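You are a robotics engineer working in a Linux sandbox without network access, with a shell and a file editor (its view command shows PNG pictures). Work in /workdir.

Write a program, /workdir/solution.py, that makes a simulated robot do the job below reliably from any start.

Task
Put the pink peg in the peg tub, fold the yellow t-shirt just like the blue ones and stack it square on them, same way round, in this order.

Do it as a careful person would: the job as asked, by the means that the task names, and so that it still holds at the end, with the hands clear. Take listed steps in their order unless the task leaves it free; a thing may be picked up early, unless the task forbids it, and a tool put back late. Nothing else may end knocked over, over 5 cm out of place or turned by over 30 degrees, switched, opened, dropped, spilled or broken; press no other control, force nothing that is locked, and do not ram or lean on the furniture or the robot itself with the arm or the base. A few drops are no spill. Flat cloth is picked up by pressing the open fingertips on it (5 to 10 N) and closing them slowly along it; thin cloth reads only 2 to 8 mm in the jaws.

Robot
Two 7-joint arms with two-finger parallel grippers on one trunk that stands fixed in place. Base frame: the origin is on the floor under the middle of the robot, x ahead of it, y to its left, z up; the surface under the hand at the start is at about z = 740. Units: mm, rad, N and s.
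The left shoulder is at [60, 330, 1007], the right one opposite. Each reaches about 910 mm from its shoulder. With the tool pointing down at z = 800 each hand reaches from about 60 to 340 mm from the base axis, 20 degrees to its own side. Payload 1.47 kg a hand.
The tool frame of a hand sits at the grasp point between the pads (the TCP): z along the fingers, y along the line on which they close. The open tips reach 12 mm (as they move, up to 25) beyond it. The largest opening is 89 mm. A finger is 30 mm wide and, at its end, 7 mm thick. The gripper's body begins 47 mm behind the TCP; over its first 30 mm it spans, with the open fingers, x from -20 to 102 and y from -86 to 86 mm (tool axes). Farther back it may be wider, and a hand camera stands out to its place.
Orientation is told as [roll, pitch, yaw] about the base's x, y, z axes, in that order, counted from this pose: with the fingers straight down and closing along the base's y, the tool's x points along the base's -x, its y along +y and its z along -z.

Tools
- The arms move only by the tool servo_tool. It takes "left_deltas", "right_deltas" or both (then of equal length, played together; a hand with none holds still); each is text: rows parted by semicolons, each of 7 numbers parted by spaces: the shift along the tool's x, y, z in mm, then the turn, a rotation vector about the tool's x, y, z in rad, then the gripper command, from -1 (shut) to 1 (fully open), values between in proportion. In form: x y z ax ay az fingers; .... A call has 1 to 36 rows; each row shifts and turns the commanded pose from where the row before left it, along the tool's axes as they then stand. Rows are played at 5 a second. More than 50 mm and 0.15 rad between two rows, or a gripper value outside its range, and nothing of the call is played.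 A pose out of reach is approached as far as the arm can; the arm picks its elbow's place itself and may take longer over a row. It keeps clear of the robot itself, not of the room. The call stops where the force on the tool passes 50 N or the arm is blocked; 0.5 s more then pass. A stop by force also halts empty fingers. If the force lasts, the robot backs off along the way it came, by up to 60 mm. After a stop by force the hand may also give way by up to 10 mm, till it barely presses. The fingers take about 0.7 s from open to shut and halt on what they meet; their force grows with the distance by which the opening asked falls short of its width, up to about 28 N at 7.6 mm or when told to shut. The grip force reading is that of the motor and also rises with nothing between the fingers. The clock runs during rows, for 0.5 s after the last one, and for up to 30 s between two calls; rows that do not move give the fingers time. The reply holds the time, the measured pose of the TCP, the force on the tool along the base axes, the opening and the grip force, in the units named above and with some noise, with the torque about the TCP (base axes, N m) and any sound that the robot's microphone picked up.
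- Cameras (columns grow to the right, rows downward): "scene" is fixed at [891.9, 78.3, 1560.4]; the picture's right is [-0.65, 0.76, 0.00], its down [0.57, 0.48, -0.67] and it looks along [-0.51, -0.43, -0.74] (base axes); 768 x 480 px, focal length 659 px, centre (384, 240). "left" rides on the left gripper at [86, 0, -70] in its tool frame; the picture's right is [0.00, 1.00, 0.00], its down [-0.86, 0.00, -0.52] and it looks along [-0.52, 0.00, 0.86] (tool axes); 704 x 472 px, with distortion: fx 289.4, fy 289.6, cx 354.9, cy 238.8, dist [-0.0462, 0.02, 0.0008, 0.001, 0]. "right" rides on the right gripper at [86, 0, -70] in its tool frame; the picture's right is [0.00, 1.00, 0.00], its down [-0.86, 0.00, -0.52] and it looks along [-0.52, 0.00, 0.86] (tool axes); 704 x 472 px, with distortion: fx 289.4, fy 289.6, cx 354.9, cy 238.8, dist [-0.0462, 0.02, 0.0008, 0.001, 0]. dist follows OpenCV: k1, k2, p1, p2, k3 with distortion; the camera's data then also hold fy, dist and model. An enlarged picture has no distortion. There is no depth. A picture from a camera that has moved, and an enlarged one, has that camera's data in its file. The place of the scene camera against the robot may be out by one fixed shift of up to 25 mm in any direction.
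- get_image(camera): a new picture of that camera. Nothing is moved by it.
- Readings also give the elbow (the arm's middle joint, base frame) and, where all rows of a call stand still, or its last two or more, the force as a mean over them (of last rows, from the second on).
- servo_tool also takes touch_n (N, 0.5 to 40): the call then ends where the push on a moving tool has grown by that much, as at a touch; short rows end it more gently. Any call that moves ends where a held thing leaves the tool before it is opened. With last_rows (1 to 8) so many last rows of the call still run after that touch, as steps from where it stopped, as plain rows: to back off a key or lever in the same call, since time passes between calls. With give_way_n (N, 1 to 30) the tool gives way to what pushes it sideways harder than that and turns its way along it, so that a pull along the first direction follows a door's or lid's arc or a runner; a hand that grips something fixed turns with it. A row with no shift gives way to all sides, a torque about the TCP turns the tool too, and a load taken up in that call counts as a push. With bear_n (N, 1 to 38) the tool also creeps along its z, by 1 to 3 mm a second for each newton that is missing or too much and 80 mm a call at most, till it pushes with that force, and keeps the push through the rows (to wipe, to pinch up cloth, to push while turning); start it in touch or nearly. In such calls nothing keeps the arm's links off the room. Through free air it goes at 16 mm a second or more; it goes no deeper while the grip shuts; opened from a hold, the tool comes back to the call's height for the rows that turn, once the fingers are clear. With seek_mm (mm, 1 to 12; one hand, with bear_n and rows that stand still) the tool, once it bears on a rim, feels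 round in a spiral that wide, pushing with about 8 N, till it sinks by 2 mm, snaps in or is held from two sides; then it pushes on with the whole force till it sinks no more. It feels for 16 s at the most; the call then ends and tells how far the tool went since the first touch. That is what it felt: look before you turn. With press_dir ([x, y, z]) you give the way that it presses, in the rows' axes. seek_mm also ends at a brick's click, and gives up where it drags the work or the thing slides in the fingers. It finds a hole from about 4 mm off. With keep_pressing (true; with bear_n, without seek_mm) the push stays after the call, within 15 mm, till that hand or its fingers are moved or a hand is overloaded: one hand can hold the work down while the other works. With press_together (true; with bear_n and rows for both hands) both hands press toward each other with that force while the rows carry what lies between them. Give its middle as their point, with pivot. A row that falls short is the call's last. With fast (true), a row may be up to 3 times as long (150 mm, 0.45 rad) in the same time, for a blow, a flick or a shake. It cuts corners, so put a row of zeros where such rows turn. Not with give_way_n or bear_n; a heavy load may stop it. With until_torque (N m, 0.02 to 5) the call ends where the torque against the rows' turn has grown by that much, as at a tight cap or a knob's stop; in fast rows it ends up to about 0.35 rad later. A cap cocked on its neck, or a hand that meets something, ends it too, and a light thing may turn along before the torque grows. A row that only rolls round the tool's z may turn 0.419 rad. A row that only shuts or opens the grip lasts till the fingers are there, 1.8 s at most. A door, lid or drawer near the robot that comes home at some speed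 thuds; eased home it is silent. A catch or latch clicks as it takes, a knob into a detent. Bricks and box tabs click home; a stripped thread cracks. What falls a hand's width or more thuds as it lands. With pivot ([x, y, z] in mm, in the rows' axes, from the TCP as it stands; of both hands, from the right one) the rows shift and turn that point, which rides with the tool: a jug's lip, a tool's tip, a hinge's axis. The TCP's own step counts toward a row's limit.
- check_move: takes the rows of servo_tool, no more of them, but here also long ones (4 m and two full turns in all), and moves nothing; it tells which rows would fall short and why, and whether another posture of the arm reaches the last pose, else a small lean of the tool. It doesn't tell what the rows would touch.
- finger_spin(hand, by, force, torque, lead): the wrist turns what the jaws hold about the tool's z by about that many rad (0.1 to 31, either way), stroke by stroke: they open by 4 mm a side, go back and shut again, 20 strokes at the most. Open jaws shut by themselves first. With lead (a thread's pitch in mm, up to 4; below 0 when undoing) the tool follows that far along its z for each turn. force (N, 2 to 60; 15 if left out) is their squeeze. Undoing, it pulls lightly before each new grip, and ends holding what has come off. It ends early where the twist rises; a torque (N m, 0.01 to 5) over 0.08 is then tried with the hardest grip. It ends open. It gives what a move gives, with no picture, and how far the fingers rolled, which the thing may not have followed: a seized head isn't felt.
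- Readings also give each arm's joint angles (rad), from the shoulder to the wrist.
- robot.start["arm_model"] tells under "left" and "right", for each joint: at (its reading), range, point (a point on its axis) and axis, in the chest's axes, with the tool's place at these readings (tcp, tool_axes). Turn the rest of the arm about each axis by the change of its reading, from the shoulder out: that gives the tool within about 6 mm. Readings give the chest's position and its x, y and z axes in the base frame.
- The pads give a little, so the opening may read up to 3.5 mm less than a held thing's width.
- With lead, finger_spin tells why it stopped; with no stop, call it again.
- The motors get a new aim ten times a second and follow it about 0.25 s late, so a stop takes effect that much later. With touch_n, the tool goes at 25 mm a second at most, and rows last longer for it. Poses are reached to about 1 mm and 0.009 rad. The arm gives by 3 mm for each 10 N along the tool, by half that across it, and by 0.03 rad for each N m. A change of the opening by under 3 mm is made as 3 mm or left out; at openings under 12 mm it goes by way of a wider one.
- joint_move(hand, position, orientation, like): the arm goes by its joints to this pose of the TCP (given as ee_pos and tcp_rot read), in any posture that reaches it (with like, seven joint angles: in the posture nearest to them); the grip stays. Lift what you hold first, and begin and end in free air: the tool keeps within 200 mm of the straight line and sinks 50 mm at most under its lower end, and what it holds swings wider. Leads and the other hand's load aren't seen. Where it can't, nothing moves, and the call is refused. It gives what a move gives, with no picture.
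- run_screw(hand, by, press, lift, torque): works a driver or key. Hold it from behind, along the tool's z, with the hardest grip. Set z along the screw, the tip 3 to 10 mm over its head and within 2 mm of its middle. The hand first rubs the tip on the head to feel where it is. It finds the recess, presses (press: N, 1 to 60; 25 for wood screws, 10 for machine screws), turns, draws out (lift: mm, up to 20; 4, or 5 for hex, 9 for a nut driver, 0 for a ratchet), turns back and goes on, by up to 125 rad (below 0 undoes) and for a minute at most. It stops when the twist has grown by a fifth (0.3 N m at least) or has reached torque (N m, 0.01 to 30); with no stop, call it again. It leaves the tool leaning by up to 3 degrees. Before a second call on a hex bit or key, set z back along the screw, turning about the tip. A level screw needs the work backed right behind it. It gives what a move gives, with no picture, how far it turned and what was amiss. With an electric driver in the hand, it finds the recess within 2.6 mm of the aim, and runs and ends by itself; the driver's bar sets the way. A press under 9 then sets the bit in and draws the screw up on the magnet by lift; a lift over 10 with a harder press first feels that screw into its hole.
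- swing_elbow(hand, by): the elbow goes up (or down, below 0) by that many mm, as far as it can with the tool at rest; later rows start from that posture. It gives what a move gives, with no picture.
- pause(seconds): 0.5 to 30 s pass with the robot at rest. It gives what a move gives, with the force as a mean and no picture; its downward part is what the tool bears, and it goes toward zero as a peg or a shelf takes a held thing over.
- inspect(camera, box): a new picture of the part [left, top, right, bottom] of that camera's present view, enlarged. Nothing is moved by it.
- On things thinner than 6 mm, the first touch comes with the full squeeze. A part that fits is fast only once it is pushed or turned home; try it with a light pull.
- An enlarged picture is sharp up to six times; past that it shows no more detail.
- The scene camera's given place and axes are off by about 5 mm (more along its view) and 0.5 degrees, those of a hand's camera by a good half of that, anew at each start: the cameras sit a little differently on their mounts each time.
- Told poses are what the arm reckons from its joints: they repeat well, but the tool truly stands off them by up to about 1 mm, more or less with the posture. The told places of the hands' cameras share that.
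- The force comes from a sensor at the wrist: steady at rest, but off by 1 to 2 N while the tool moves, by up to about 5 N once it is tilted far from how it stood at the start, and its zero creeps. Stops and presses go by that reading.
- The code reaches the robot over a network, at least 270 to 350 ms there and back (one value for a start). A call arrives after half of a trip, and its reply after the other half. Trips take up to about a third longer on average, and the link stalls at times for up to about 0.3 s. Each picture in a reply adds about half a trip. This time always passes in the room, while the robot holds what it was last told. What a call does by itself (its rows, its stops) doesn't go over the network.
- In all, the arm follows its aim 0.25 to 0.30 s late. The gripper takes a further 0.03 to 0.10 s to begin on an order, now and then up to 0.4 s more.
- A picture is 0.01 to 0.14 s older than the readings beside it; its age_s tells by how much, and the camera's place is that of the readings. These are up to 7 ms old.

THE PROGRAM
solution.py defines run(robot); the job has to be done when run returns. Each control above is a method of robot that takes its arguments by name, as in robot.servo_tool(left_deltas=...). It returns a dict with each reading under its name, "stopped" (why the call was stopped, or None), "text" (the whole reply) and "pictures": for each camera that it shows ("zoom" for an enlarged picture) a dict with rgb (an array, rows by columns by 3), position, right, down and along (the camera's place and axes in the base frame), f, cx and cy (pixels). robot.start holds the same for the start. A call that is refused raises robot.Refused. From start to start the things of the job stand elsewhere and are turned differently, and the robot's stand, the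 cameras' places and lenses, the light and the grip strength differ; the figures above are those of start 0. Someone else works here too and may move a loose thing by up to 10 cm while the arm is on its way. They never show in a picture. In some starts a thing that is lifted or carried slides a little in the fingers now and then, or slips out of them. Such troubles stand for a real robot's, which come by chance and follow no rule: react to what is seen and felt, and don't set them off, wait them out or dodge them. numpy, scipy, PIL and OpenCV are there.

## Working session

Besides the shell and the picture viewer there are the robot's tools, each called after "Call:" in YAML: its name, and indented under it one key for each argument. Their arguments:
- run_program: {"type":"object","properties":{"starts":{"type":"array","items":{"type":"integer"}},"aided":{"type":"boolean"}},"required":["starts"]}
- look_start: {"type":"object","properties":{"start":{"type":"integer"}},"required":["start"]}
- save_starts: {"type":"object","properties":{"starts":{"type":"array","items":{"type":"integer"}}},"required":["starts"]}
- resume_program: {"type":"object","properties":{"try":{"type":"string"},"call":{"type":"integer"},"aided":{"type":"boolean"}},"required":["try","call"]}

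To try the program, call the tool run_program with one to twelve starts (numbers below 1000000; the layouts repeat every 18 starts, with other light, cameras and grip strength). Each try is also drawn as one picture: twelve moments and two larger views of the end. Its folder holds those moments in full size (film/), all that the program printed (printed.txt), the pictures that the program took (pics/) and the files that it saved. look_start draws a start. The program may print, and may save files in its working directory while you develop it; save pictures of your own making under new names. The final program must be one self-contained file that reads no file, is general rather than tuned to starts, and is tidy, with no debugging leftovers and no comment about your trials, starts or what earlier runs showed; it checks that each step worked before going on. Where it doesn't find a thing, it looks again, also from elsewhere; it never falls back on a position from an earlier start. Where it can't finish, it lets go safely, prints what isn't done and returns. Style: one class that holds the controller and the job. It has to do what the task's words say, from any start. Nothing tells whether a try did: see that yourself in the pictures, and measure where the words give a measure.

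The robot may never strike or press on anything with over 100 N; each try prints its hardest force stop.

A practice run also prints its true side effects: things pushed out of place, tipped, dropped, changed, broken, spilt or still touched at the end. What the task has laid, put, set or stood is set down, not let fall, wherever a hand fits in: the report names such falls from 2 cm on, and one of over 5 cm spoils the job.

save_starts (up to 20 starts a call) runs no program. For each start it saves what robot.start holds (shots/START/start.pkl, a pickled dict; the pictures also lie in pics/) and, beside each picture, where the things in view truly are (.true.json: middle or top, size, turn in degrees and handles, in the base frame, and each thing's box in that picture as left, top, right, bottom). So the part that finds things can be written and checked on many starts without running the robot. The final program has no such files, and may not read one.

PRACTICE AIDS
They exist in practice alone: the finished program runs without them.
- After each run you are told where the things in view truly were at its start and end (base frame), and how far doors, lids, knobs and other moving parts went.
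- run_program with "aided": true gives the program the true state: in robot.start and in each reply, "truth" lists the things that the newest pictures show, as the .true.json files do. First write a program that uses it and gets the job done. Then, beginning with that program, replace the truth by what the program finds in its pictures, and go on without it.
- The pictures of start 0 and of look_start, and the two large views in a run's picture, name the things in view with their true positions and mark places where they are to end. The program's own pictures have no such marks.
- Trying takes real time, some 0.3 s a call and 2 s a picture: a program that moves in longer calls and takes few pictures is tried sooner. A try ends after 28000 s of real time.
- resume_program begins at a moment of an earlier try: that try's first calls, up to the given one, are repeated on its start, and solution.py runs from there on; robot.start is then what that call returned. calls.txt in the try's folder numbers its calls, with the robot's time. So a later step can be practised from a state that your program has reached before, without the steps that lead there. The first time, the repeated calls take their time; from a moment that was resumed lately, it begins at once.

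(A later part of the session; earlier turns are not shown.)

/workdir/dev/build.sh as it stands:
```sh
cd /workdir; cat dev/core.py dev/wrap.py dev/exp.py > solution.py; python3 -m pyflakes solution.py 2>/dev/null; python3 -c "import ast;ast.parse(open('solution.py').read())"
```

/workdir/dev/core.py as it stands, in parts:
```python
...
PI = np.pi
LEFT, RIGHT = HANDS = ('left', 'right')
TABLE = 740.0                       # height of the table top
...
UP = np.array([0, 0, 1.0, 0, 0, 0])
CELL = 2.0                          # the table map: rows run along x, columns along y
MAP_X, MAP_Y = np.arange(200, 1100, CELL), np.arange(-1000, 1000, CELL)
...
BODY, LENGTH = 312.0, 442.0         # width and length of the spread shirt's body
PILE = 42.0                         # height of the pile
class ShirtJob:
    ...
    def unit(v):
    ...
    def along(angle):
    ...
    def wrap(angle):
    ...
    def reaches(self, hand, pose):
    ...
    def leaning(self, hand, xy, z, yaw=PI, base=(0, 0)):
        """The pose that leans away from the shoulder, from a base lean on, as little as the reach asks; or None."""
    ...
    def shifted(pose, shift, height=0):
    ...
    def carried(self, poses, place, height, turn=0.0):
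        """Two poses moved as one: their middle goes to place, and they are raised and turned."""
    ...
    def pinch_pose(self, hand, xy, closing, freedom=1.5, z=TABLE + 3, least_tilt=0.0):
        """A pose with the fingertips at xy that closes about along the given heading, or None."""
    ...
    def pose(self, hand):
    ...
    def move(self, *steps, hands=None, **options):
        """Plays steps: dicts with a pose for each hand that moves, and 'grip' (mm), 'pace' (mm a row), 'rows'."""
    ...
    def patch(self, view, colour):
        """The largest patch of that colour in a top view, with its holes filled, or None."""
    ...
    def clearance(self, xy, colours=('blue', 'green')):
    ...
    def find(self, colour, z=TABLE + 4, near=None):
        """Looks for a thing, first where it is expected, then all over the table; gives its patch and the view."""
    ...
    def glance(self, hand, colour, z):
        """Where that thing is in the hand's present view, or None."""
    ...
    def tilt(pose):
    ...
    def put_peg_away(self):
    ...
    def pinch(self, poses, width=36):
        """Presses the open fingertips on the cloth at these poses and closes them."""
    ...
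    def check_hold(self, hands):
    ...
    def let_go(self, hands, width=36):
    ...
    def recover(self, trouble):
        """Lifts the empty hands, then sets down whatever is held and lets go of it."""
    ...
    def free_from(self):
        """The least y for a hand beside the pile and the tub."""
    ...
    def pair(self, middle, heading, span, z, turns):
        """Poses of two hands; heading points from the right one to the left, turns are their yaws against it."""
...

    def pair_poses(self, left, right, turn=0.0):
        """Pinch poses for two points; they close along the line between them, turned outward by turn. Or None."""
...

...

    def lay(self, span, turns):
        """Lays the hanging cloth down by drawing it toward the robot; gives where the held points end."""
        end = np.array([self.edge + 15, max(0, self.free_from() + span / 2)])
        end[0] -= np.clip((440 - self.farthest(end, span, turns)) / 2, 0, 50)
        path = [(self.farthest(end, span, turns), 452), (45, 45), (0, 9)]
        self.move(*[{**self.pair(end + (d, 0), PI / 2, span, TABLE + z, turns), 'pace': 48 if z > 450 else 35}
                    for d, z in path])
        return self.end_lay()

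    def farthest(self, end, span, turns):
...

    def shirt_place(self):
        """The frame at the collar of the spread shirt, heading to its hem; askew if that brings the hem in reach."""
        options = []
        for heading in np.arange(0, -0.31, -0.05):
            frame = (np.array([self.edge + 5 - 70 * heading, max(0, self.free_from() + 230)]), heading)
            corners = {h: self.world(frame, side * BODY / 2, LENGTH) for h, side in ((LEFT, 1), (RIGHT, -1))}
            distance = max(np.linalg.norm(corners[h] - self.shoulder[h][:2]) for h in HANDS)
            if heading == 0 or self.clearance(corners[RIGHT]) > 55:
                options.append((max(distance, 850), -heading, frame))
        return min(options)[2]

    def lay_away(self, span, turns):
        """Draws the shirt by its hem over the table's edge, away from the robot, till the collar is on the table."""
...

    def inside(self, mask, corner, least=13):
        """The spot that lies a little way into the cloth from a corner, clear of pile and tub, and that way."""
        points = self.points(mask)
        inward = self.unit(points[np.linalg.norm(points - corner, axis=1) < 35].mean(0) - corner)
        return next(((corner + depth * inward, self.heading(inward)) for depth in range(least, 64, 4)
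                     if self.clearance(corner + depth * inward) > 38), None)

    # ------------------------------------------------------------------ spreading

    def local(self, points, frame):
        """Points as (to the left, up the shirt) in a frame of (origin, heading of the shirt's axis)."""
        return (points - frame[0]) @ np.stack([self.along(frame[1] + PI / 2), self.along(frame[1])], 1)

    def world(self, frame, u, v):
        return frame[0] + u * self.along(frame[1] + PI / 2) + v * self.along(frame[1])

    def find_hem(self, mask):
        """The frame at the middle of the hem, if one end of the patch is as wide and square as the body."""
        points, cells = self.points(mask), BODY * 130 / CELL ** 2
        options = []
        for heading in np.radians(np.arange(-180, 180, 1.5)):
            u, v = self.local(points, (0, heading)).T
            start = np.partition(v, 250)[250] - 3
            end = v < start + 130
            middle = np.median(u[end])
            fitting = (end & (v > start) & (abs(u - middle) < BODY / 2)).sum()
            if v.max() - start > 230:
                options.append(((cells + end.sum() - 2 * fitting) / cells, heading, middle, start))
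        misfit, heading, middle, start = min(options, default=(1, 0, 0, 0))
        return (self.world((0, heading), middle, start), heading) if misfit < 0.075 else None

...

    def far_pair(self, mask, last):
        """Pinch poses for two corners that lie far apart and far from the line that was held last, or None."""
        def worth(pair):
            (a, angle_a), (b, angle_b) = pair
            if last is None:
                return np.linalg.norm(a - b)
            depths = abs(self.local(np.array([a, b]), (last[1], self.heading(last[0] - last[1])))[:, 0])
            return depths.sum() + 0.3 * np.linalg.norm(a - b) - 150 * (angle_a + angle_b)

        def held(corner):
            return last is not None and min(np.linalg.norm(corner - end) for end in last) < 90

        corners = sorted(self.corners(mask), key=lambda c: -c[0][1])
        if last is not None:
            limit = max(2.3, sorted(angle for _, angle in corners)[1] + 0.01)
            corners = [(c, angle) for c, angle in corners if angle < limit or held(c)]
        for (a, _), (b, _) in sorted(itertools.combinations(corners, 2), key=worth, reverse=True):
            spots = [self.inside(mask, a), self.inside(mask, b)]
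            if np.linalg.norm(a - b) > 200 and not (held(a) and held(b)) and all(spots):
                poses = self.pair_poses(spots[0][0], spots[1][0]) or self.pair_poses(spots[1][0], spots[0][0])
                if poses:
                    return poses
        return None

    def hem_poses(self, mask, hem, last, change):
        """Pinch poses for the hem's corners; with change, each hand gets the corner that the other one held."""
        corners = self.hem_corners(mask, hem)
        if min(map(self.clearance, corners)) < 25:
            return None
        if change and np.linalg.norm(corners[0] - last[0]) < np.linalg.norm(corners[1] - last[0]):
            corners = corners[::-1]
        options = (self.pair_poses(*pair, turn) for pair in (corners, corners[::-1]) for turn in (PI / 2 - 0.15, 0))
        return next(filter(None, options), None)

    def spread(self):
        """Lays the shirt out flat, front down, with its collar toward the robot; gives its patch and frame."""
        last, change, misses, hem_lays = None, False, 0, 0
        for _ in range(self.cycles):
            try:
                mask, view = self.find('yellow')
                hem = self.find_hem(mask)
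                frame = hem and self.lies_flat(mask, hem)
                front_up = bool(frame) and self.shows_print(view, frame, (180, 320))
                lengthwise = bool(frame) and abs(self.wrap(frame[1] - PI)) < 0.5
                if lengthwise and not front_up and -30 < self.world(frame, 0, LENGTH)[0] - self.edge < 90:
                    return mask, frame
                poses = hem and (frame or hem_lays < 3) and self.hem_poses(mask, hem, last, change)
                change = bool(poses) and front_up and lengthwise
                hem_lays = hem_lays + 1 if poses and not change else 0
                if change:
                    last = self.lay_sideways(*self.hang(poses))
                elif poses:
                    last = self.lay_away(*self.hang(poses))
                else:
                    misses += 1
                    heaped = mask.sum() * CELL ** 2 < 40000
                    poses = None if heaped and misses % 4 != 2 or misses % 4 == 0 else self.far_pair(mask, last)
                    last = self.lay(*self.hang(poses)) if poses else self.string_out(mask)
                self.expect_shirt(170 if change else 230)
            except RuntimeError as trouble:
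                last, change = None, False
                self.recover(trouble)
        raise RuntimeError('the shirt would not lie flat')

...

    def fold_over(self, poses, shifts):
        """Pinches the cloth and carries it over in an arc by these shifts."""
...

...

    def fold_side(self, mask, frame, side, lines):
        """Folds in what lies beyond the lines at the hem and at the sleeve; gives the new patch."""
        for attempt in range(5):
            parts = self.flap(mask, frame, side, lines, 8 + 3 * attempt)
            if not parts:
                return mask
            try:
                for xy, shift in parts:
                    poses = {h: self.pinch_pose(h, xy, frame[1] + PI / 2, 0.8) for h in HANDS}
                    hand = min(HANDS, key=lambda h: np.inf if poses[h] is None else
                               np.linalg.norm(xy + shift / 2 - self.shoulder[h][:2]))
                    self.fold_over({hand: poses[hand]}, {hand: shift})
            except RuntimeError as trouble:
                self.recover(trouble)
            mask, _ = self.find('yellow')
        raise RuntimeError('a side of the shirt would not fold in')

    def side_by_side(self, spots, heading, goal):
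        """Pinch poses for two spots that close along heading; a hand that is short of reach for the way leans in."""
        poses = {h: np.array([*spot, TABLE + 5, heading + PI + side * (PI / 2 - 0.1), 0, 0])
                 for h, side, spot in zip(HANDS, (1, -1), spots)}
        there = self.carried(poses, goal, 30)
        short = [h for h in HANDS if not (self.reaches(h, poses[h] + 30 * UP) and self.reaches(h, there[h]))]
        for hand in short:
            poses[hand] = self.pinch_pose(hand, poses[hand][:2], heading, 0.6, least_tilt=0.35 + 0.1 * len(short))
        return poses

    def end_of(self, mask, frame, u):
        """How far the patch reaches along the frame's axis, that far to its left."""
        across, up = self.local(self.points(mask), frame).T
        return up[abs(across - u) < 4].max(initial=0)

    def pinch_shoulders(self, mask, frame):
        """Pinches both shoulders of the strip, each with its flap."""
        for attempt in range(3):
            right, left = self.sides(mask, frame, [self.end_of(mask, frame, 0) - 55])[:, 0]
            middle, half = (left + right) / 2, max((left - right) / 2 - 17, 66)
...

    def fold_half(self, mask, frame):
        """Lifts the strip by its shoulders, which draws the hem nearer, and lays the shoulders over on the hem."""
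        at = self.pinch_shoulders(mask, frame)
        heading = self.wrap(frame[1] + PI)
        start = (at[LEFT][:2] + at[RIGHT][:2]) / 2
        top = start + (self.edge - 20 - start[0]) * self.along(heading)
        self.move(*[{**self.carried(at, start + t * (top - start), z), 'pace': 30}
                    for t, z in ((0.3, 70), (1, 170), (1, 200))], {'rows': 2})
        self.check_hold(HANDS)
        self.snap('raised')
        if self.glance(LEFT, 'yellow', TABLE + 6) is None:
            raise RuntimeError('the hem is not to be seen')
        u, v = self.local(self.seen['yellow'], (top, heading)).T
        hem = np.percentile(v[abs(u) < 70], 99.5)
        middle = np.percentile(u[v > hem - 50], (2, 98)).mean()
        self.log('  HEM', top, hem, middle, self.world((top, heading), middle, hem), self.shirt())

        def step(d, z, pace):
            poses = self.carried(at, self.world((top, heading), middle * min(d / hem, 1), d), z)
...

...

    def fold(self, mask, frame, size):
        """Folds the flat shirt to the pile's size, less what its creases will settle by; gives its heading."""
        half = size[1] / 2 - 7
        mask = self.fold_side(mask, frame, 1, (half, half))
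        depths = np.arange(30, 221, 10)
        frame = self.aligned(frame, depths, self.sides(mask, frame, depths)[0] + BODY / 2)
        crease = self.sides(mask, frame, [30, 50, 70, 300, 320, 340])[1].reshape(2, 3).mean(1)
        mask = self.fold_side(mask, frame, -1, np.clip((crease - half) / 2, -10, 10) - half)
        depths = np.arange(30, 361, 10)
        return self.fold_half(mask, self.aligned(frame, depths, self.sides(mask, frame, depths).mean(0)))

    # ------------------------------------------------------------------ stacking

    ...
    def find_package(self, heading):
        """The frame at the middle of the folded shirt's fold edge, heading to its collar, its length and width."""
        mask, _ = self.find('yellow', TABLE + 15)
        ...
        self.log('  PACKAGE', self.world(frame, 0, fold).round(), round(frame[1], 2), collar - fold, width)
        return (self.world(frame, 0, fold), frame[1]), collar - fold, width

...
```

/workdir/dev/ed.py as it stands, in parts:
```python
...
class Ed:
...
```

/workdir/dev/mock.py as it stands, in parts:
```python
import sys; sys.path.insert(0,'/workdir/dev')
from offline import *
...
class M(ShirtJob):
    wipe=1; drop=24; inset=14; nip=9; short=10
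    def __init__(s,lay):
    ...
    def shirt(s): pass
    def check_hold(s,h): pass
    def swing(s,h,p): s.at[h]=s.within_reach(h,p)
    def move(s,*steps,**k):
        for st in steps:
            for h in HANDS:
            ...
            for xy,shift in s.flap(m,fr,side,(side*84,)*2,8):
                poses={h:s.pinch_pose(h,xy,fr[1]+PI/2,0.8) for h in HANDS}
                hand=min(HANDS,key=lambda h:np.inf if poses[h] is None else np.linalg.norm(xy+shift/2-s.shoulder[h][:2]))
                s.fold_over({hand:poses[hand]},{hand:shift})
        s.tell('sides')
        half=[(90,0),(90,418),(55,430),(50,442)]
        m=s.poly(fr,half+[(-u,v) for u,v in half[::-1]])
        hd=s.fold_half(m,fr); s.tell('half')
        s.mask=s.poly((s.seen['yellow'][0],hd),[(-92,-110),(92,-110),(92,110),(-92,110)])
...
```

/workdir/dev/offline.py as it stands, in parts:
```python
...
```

View /tmp/m2.png

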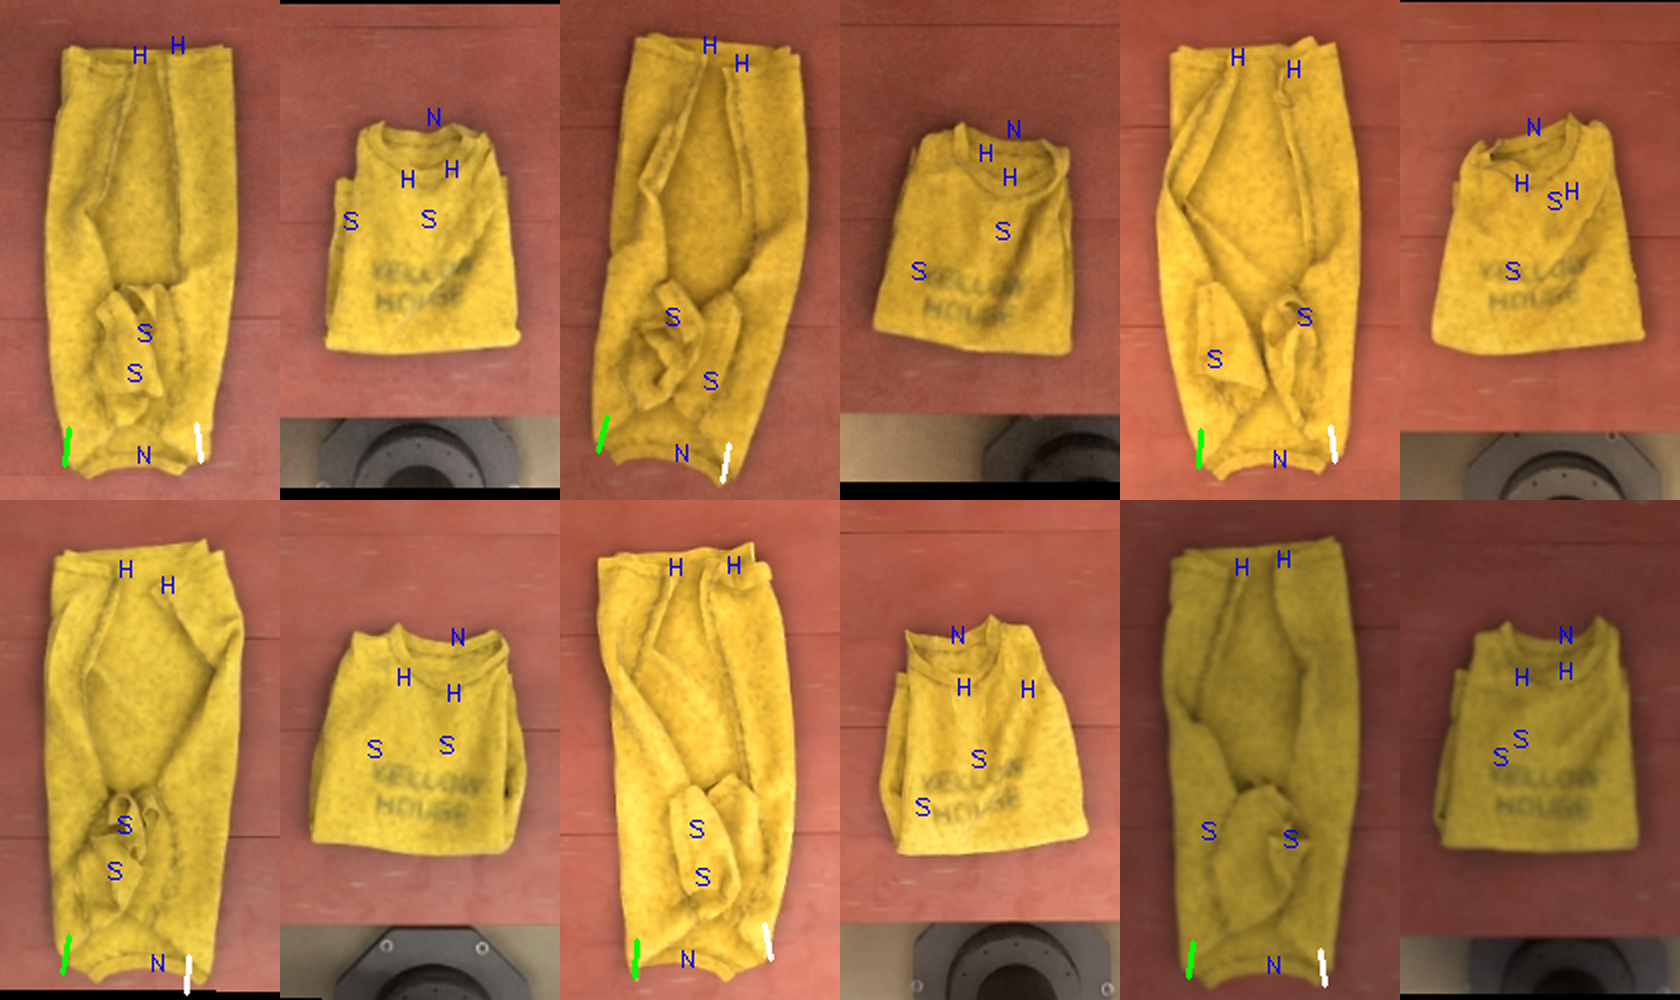

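```bash
cd /workdir; cp dev/core.py dev/core_024.py; cp dev/exp.py dev/exp_024.py; cat > /tmp/e.py <<'E'
import sys; sys.path.insert(0,'/workdir/dev'); from ed import Ed
e=Ed()
e.rep('pair_poses','''
    def pair_poses(self, left, right, turn=0.0, least_tilt=0.0):
        """Pinch poses for two points; they close along the line between them, turned outward by turn. Or None."""
        heading = self.heading(left - right)
        poses = {h: self.pinch_pose(h, xy, heading + side * turn, 1.5 if turn == 0 else 0.8, least_tilt=least_tilt)
                 for h, xy, side in ((LEFT, left, 1), (RIGHT, right, -1))}
        return poses if left[1] > right[1] - 110 and all(p is not None for p in poses.values()) else None
''')
e.rep('lay','''
    def lay(self, span, turns):
        """Lays the hanging cloth down by drawing it toward the robot; gives where the held points end."""
        end = np.array([self.edge + 20, max(0, self.free_from() + span / 2 + 10)])
        path = [(self.farthest(end, span, turns), 452), (45, 45), (0, 9)]
        self.move(*[{**self.pair(end + (d, 0), PI / 2, span, TABLE + z, turns), 'pace': 48 if z > 450 else 35}
                    for d, z in path])
        return self.end_lay()
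''')
e.rep('shirt_place','''
    def shirt_place(self):
        """The frame at the collar of the spread shirt, heading to its hem; askew if that brings the hem in reach."""
        options = []
        for heading in np.arange(0, -0.31, -0.05):
            frame = (np.array([self.edge + 5 - 70 * heading, max(0, self.free_from() + 230)]), heading)
            distance = max(np.linalg.norm(self.world(frame, side * 75, LENGTH - 10) - self.shoulder[h][:2])
                           for h, side in ((LEFT, 1), (RIGHT, -1)))
            if heading == 0 or self.clearance(self.world(frame, -BODY / 2, LENGTH)) > 55:
                options.append((max(distance, 815), -heading, frame))
        return min(options)[2]
''')
e.rep('inside','''
    def inside(self, mask, corner, least=13):
        """The spot a little way into the cloth from a corner, on the table and clear of pile and tub, and that way."""
        points = self.points(mask)
        inward = self.unit(points[np.linalg.norm(points - corner, axis=1) < 35].mean(0) - corner)
        spots = (np.maximum(corner + depth * inward, (self.edge + 8, -np.inf)) for depth in range(least, 64, 4))
        return next(((spot, self.heading(inward)) for spot in spots
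                     if self.clearance(spot) > 38 and np.linalg.norm(points - spot, axis=1).min() < CELL), None)

    def carry_over(self, xy, shift, closing, width=36):
        """Pinches the cloth with the nearer hand and carries it over in an arc."""
        poses = {h: self.pinch_pose(h, xy, closing, 0.8) for h in HANDS}
        hand = min(HANDS, key=lambda h: np.inf if poses[h] is None else
                   np.linalg.norm(xy + shift / 2 - self.shoulder[h][:2]))
        at = self.pinch({hand: poses[hand]}, width)[hand]
        self.move(*[{hand: self.shifted(at, shift * (t / 2 + (1 - np.cos(PI * t)) / 4),
                                        0.42 * np.linalg.norm(shift) * np.sin(PI * t) + 8 * t), 'pace': 40}
                    for t in np.linspace(0, 1, 9)[1:]])
        self.check_hold([hand])
        self.let_go([hand], 30)

    def draw_in_reach(self, left, right):
        """Has a point that is too far for its hand drawn nearer by the other one; tells whether there was one."""
        for hand, xy in ((LEFT, left), (RIGHT, right)):
            toward = self.shoulder[hand][:2] - xy
            if np.linalg.norm(toward) > 845:
                self.carry_over(xy, (np.linalg.norm(toward) - 815) * self.unit(toward), PI / 2)
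                return True
        return False
''')
e.rep('far_pair','''
    def far_pair(self, mask, last):
        """Pinch poses for two corners that lie far apart and far from the line that was held last, or None."""
        def held(corner):
            return last is not None and min(np.linalg.norm(corner - end) for end in last) < 90

        def worth(pair):
            ends = np.array([corner for corner, _ in pair])
            span = np.linalg.norm(ends[0] - ends[1])
            if last is None:
                return span
            low, high = sorted(abs(self.local(ends, (last[1], self.heading(last[0] - last[1])))[:, 0]))
            bluntness = sum(1.4 if held(corner) else angle for corner, angle in pair)
            return high + low * (high - low < 80) + 0.5 * span - 150 * bluntness

        corners = sorted(self.corners(mask), key=lambda c: -c[0][1])
        if last is not None:
            limit = max(2.3, sorted(angle for _, angle in corners)[1] + 0.01)
            corners = [(c, angle) for c, angle in corners if angle < limit or held(c)]
        for (a, _), (b, _) in sorted(itertools.combinations(corners, 2), key=worth, reverse=True):
            spots = [self.inside(mask, a), self.inside(mask, b)]
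            if np.linalg.norm(a - b) > 200 and not (held(a) and held(b)) and all(spots):
                poses = self.pair_poses(spots[0][0], spots[1][0]) or self.pair_poses(spots[1][0], spots[0][0])
                if poses:
                    return poses
        return None
''')
e.rep('hem_poses','''
    def hem_poses(self, mask, hem, last, change):
        """Pinch poses for the hem's corners; with change, each hand gets the corner that the other one held."""
        corners = [np.maximum(xy, (self.edge + 8, -np.inf)) for xy in self.hem_corners(mask, hem)]
        if min(map(self.clearance, corners)) < 25:
            return None
        if change and np.linalg.norm(corners[0] - last[0]) < np.linalg.norm(corners[1] - last[0]):
            corners = corners[::-1]
        options = (self.pair_poses(*pair, turn) for pair in (corners, corners[::-1]) for turn in (PI / 2 - 0.15, 0))
        return next(filter(None, options), None)
''')
e.rep('spread','''
    def spread(self):
        """Lays the shirt out flat, front down, with its collar toward the robot; gives its patch and frame."""
        last, wrong_side, changing, lays, hem_lays = None, False, False, None, 0
        for _ in range(self.cycles):
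            try:
                mask, view = self.find('yellow')
                hem = self.find_hem(mask)
                frame = hem and self.lies_flat(mask, hem)
                if frame and abs(self.wrap(frame[1] - PI)) < 0.5:
                    wrong_side = self.shows_print(view, frame, (180, 320))
                    if not wrong_side and -30 < self.world(frame, 0, LENGTH)[0] - self.edge < 90:
                        return mask, frame
                poses = hem and (frame or hem_lays < 3) and self.hem_poses(mask, hem, last, changing)
                if poses and wrong_side:
                    last, wrong_side, changing = self.lay_sideways(*self.hang(poses)), False, True
                elif poses:
                    last, changing, hem_lays = self.lay_away(*self.hang(poses)), False, hem_lays + 1
                else:
                    heaped = lays is None and mask.sum() * CELL ** 2 < 40000
                    poses = None if heaped or (lays or 0) > 3 else self.far_pair(mask, last)
                    last = self.lay(*self.hang(poses)) if poses else self.string_out(mask)
                    lays, changing, hem_lays = (lays or 0) + 1 if poses else 0, False, 0
                self.expect_shirt(170 if changing else 230)
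            except RuntimeError as trouble:
                last, changing = None, False
                self.recover(trouble)
        raise RuntimeError('the shirt would not lie flat')
''')
e.rep('fold_over','')
e.rep('fold_side','''
    def fold_side(self, mask, frame, side, lines):
        """Folds in what lies beyond the lines at the hem and at the sleeve; gives the new patch."""
        across = self.along(frame[1] + PI / 2)
        line = np.mean(lines)
        if self.waist == 'A':
            border = self.sides(mask, frame, [215])[(side + 1) // 2, 0] - side * 8
            try:
                self.carry_over(self.world(frame, border, 215), (2 * (line - border) + side * 18) * across, frame[1] + PI / 2)
            except RuntimeError as trouble:
                self.recover(trouble)
            mask, _ = self.find('yellow')
        for attempt in range(5):
            parts = self.flap(mask, frame, side, lines, 8 + 3 * attempt)
            if not parts:
                break
            try:
                for xy, shift in parts:
                    self.carry_over(xy, shift, frame[1] + PI / 2)
            except RuntimeError as trouble:
                self.recover(trouble)
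            mask, _ = self.find('yellow')
        else:
            raise RuntimeError('a side of the shirt would not fold in')
        crease = self.sides(mask, frame, [180, 200, 220])[(side + 1) // 2].mean()
        self.log('  SIDE', side, np.round(lines), self.sides(mask, frame, np.arange(20, 401, 40))[(side + 1) // 2].round())
        if self.waist == 'B' and side * (crease - line) > 8:
            try:
                self.carry_over(self.world(frame, 2 * crease - side * (BODY / 2 - 22), 200),
                                2 * (line - crease) * across, frame[1] + PI / 2, 30)
            except RuntimeError as trouble:
                self.recover(trouble)
            mask, _ = self.find('yellow')
            self.log('  SIDE', side, np.round(lines), self.sides(mask, frame, np.arange(20, 401, 40))[(side + 1) // 2].round())
        return mask
''')
e.rep('side_by_side','''
    def side_by_side(self, spots, heading, goal):
        """Pinch poses for two spots that close along heading; a hand that is short of reach for the way leans in."""
        poses = {h: np.array([*spot, TABLE + 5, heading + PI + side * (PI / 2 - 0.1), 0, 0])
                 for h, side, spot in zip(HANDS, (1, -1), spots)}
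        there = self.carried(poses, goal, 30)
        short = [h for h in HANDS if not (self.reaches(h, poses[h] + 30 * UP) and self.reaches(h, there[h]))]
        for hand in short:
            poses[hand] = self.pinch_pose(hand, poses[hand][:2], heading, 0.6, least_tilt=0.35 + 0.1 * len(short))
        return {h: pose + (0, 0, 20 * self.lean, 0, *(self.lean * self.along(heading))) for h, pose in poses.items()}
''')
e.rep('pinch_shoulders','''
    def pinch_hem(self, mask, frame):
        """Pinches both corners of the strip's hem, each with its flap."""
        for attempt in range(4):
            right, left = self.hem_corners(mask, frame, 13 + 2 * attempt)
            try:
                if not self.draw_in_reach(left, right):
                    return self.pinch(self.pair_poses(left, right, -0.8, 0.55) or dict.fromkeys(HANDS))
            except RuntimeError as trouble:
                self.recover(trouble)
            mask, _ = self.find('yellow')
        raise RuntimeError('the hem would not be pinched')
''')
e.rep('fold_half','''
    def fold_half(self, mask, frame):
        """Lays the strip's hem over on its shoulders."""
        at = self.pinch_hem(mask, frame)
        landing = np.mean([self.end_of(mask, frame, u) for u in (-66, 66)]) - self.gap - 28
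        half = np.diff(self.sides(mask, frame, [30]), axis=0).item() / 2 - 18
        away = self.wrap(frame[1] + PI)
        ends = {h: np.array([*self.world(frame, -side * half, landing), TABLE + 22, away + PI - side * PI / 2,
                             *(0.55 * self.along(away - side * PI / 2))]) for h, side in zip(HANDS, (1, -1))}
        self.log('  HEM', landing, half, self.world(frame, 0, landing).round())
        self.move(*[{**{h: at[h] + (ends[h] - at[h]) * (0.3 * t + 0.35 * (1 - np.cos(PI * t))) + 140 * np.sin(PI * t) * UP
                        for h in HANDS}, 'pace': 30} for t in np.linspace(0, 1, 11)[1:]])
        self.check_hold(HANDS)
        self.snap('over')
        self.let_go(HANDS, 44)
        self.seen['yellow'] = self.world(frame, 0, 320)[None]
        return frame[1]
''')
e.rep('fold','''
    def fold(self, mask, frame, size):
        """Folds the flat shirt to the pile's size, less what its creases will settle by; gives its heading."""
        half = size[1] / 2 - np.array([5, 2])
        mask = self.fold_side(mask, frame, 1, half)
        depths = np.arange(30, 221, 10)
        frame = self.aligned(frame, depths, self.sides(mask, frame, depths)[0] + BODY / 2)
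        crease = self.sides(mask, frame, [30, 50, 70, 300, 320, 340])[1].reshape(2, 3).mean(1)
        mask = self.fold_side(mask, frame, -1, np.clip((crease - half) / 2, -10, 10) - half)
        depths = np.arange(30, 361, 10)
        return self.fold_half(mask, self.aligned(frame, depths, self.sides(mask, frame, depths).mean(0)))
''')
e.rep('stack','''
    def eased(self, poses):
        """Two poses, shifted sideways together as little as it takes for both hands to reach them."""
        for shift in sorted(range(-130, 131, 5), key=abs):
            moved = {h: self.leaning(h, p[:2] + (0, shift), p[2], p[3], p[4:]) for h, p in poses.items()}
            if all(p is not None and self.tilt(p) < 1.15 for p in moved.values()):
                return moved
        raise RuntimeError('the hands do not reach the pile')

    def stack(self, heading):
        """Lifts the folded shirt by its collar end, through all its layers, and lays it over on the pile."""
        pile, size = self.find_pile()
        mask, frame, length, width = self.find_package(heading)
        away = self.wrap(frame[1] + PI)
        half = max(width / 2 - 26, 64)
        ends = [self.end_of(mask, frame, u) - self.nip for u in (-half, half)]
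        held = np.mean(ends)
        goal = held + (size[0] - length) / 2 - 5
        spots = [self.world(frame, u, v) for u, v in zip((-half, half), ends)]
        at = self.pinch(self.side_by_side(spots, away, self.world(pile, 0, goal)), 48)
        self.log('  HELD', np.round(ends), half, goal, [self.now[h + '_grip_width'] for h in HANDS], [round(at[h][2]) for h in HANDS])
        offset = self.local((at[LEFT][:2] + at[RIGHT][:2]) / 2, frame)[0]

        def over_table(v, z):
            return {**self.eased(self.carried(at, self.world(frame, offset, v), z)), 'pace': 28}

        def over_pile(v, z):
            return self.carried(at, self.world(pile, -offset, v), PILE + z, pile[1] - away)

        high = held + 30
        self.move(over_table(held - 10, 50), over_table(90, held - 30), over_table(60, PILE + high), {'rows': 2})
        self.check_hold(HANDS)
        self.snap('lift')
        if self.glance(LEFT, 'yellow', TABLE + 6):
            self.log('  HANG', np.percentile(self.local(self.seen['yellow'], frame)[:, 1] - 60, (0.5, 99.5)).round(), self.shirt())
        path = [(-5, held - 20, 25), (goal - 55, 62, 25), (goal - 6, 22, 20), (goal, 8, 10)]
        self.move({**self.eased(over_pile(-10, high)), 'pace': 30}, {'rows': 5},
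                  *[{**self.eased(over_pile(v, z)), 'pace': pace} for v, z, pace in path])
        self.check_hold(HANDS)
        self.snap('down')
        end = over_pile(goal, 8)
        near, far = sorted(HANDS, key=lambda h: np.linalg.norm(end[h][:2] - self.shoulder[h][:2]))
        if np.linalg.norm(self.pose(near)[:2] - end[near][:2]) > 9:
            self.let_go([far], 44)
            self.move({near: self.pose(near) + 15 * UP}, {near: end[near] + 15 * UP, 'pace': 12}, {near: end[near]})
            self.let_go([near], 44)
        else:
            self.let_go(HANDS, 44)
        return pile, size
''')
e.sub('''        """The frame at the middle of the folded shirt's fold edge, heading to its collar, its length and width."""''','''        """The folded shirt's patch, the frame at its fold edge, heading to its collar, its length and width."""''')
e.sub("return (self.world(frame, 0, fold), frame[1]), collar - fold, width","return mask, (self.world(frame, 0, fold), frame[1]), collar - fold, width")
e.save()
E
python3 /tmp/e.py
cat > dev/exp.py <<'E'
STARTS = [72, 73, 75, 76, 77, 78, 80, 82, 83, 87, 88, 85]
class Exp(Dev):
    cycles = 9
def run(robot):
    s = Exp(robot); k = STARTS.index(s.start)
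    s.waist = 'AB-'[k % 3]; s.gap = [5, 18][k % 2]; s.lean = [0, 0.2][k // 2 % 2]; s.nip = [18, 18, 26][k // 4]
    s.log('VARIANT waist', s.waist, 'gap', s.gap, 'lean', s.lean, 'nip', s.nip)
    try:
        s.survey()
        pile, size = s.find_pile(); s.log('PILE', pile, size)
        s.log('PEG', s.put_peg_away())
        try:
            flat = s.spread(); s.log('FLAT', s.n, flat and flat[1])
            heading = s.fold(*flat, size); s.log('FOLDED', s.n)
            s.measure(*s.stack(heading))
        except RuntimeError as e:
            s.recover(e)
    except Exception:
        s.log('CRASH', traceback.format_exc())
E
python3 - <<'E'
import re
s=open('/workdir/dev/mock.py').read()
s=s.replace("wipe=1; drop=24; inset=14; nip=9; short=10","waist='-'; gap=10; lean=0.2; nip=18")
a=s.index("                poses={h:s.pinch_pose(h,xy,fr[1]"); b=s.index("        s.tell('sides')")
s=s[:a]+"                s.carry_over(xy,shift,fr[1]+PI/2)\n"+s[b:]
s=s.replace("hd=s.fold_half(m,fr); s.tell('half')","s.mask=m; c=s.hem_corners(m,fr,13); s.out.append('d%.0f/%.0f'%(np.linalg.norm(c[1]-s.shoulder[LEFT][:2]),np.linalg.norm(c[0]-s.shoulder[RIGHT][:2])))\n        try: hd=s.fold_half(m,fr); s.tell('half')\n        except RuntimeError as e: hd=fr[1]; s.seen['yellow']=s.world(fr,0,320)[None]; s.out.append(str(e))")
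s=s.replace("def check_hold(s,h): pass","def check_hold(s,h): pass\n    now={'left_grip_width':5,'right_grip_width':5}\n    def let_go(s,hands,w=0):\n        if len(hands)==1 and w==44: s.out.append('solo %s'%s.at[hands[0]][:3].round())")
open('/workdir/dev/mock.py','w').write(s)
E
python3 dev/mock.py
```

```text
0 y0 th0.00 | lay 0.10/0.15 low0 | sides 0.25/0.25 low0 | d753/753 | half 0.55/0.55 low0 | solo [ 570. -398.  797.] | solo [ 572. -612.  795.] | stack 1.14/0.20 low0
1 y32 th0.00 | lay 0.10/0.15 low0 | sides 0.20/0.29 low0 | d742/764 | half 0.55/0.55 low0 | stack 0.49/0.20 low0
3 y158 th-0.05 | lay 0.10/0.30 low0 | sides 0.35/0.00 low0 | d725/810 | half 0.55/0.55 low0 | stack 0.20/0.20 low0
4 y0 th0.00 | lay 0.10/0.15 low0 | sides 0.25/0.25 low0 | d753/753 | half 0.55/0.55 low0 | stack 0.74/0.20 low0
5 y182 th-0.30 | lay 0.50/0.25 low0 | sides 0.50/0.56 low0 | d807/803 | half 0.55/0.55 low0 | stack 0.49/0.20 low0
6 y282 th-0.30 | lay 0.40/0.40 low0 | sides 0.45/0.00 low0 | d788/848 | half 0.58/0.70 low0 | stack 0.20/0.20 low0
7 y80 th-0.10 | lay 0.35/0.30 low0 | sides 0.45/0.54 low0 | d800/811 | half 0.55/0.55 low0 | stack 0.49/0.20 low0
8 y82 th-0.10 | lay 0.60/0.55 low0 | sides 0.75/0.93 low0 | d848/859 | the hem would not be pinched | stack 0.75/0.77 low0
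10 y66 th0.00 | lay 0.05/0.20 low0 | sides 0.15/0.39 low0 | d733/778 | half 0.55/0.55 low0 | stack 0.49/0.20 low0
11 y232 th-0.20 | lay 0.15/0.25 low0 | sides 0.25/0.00 low0 | d737/809 | half 0.55/0.55 low0 | stack 0.20/0.20 low0
15 y388 th-0.30 | lay 0.45/0.65 low0 | sides 0.45/0.00 low0 | d781/904 | the hem would not be pinched | stack 0.20/0.49 low0
16 y332 th-0.30 | lay 0.20/0.30 low0 | sides 0.20/0.00 low0 | d733/831 | half 0.55/0.60 low0 | stack 0.20/0.20 low0
```

```bash
cd /workdir; cat > dev/dbg2.py <<'E'
import sys,re; sys.path.insert(0,'/workdir/dev')
from dbg import *
from mont import mont
fs=[]
for a in sys.argv[1:]:
    run,st,k=a.split(':'); st,k=int(st),int(k); d,view,mask=state(run,st,k)
    L=open(f'/workdir/runs/{run}_start{st}/log.txt').read().split('FOUND v%02d'%k)[0].split('\n')
    ls=[l for l in L if ' servo ' in l and re.search(r'w[1-9]\.\d j.*w[1-9]\.\d j',l)]
    last=[np.array(list(map(float,m.split()))[:2]) for m in re.findall(r'\[([-\d ]+)\] f',ls[-1])]
    p=J.far_pair(mask,last); im=np.ascontiguousarray(view[::-1,::-1,::-1])
    px=lambda q:(int((MAP_Y[-1]-q[1])/CELL),int((MAP_X[-1]-q[0])/CELL))
    for q in last: cv2.circle(im,px(q),5,(255,0,0),1)
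    for h,q in (p or {}).items(): cv2.circle(im,px(q),5,(0,255,0) if h==LEFT else (255,255,255),-1)
    c=px(J.points(mask).mean(0)); im=im[100:,max(c[0]-180,0):c[0]+180].copy(); cv2.putText(im,a,(4,14),0,.5,(255,255,255),1); fs.append(cv2.resize(im,(360,350)))
mont(fs,7,220)
E
python3 dev/dbg2.py 024:55:9 024:57:9 024:59:9 024:63:9 024:65:9 024:69:9 024:70:11 024:58:9 024:61:11 024:55:10 024:58:10 024:63:10 024:65:10 024:69:10 024:55:12 024:57:13 024:59:13 024:65:12 024:65:13 024:69:12 024:57:11
```

```text
(no output)
```

View /tmp/m.png

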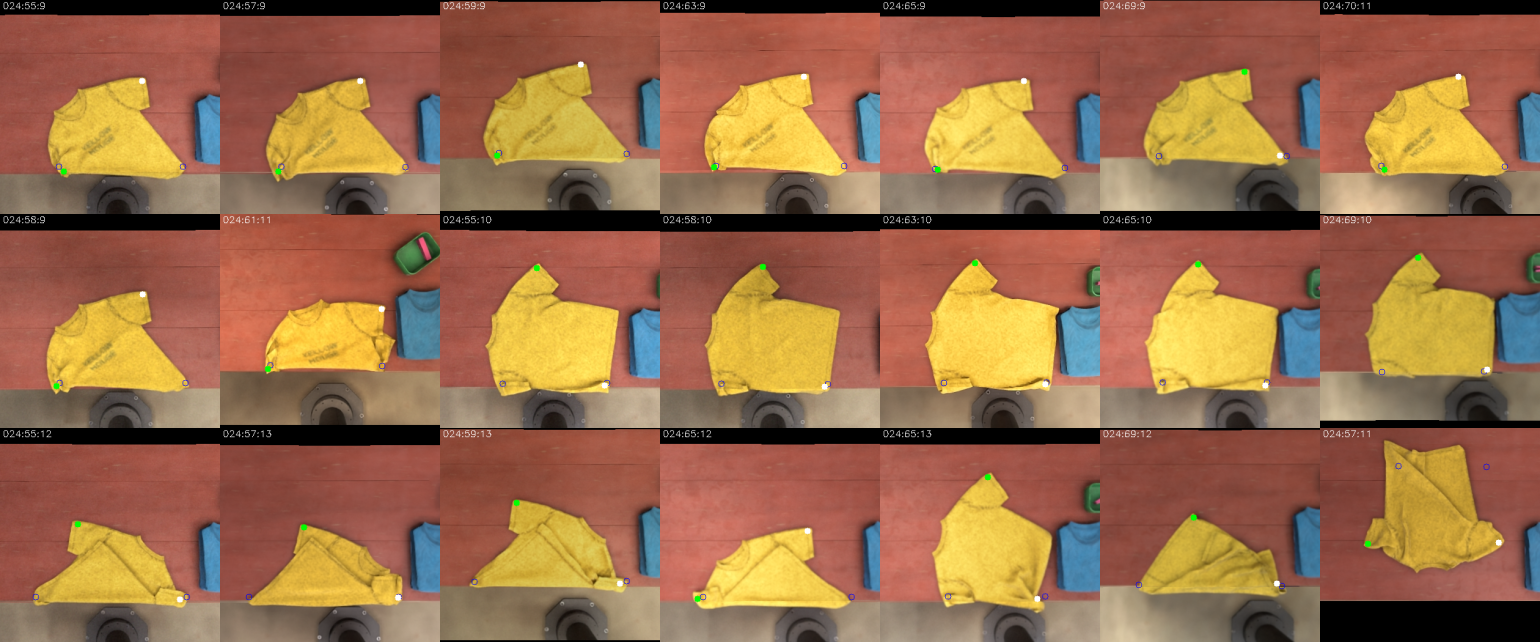

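```bash
cd /workdir; sed -i 's/if np.linalg.norm(toward) > 845:/if np.linalg.norm(toward) > 850:/' dev/core.py; sh dev/build.sh
```

```text
(no output)
```

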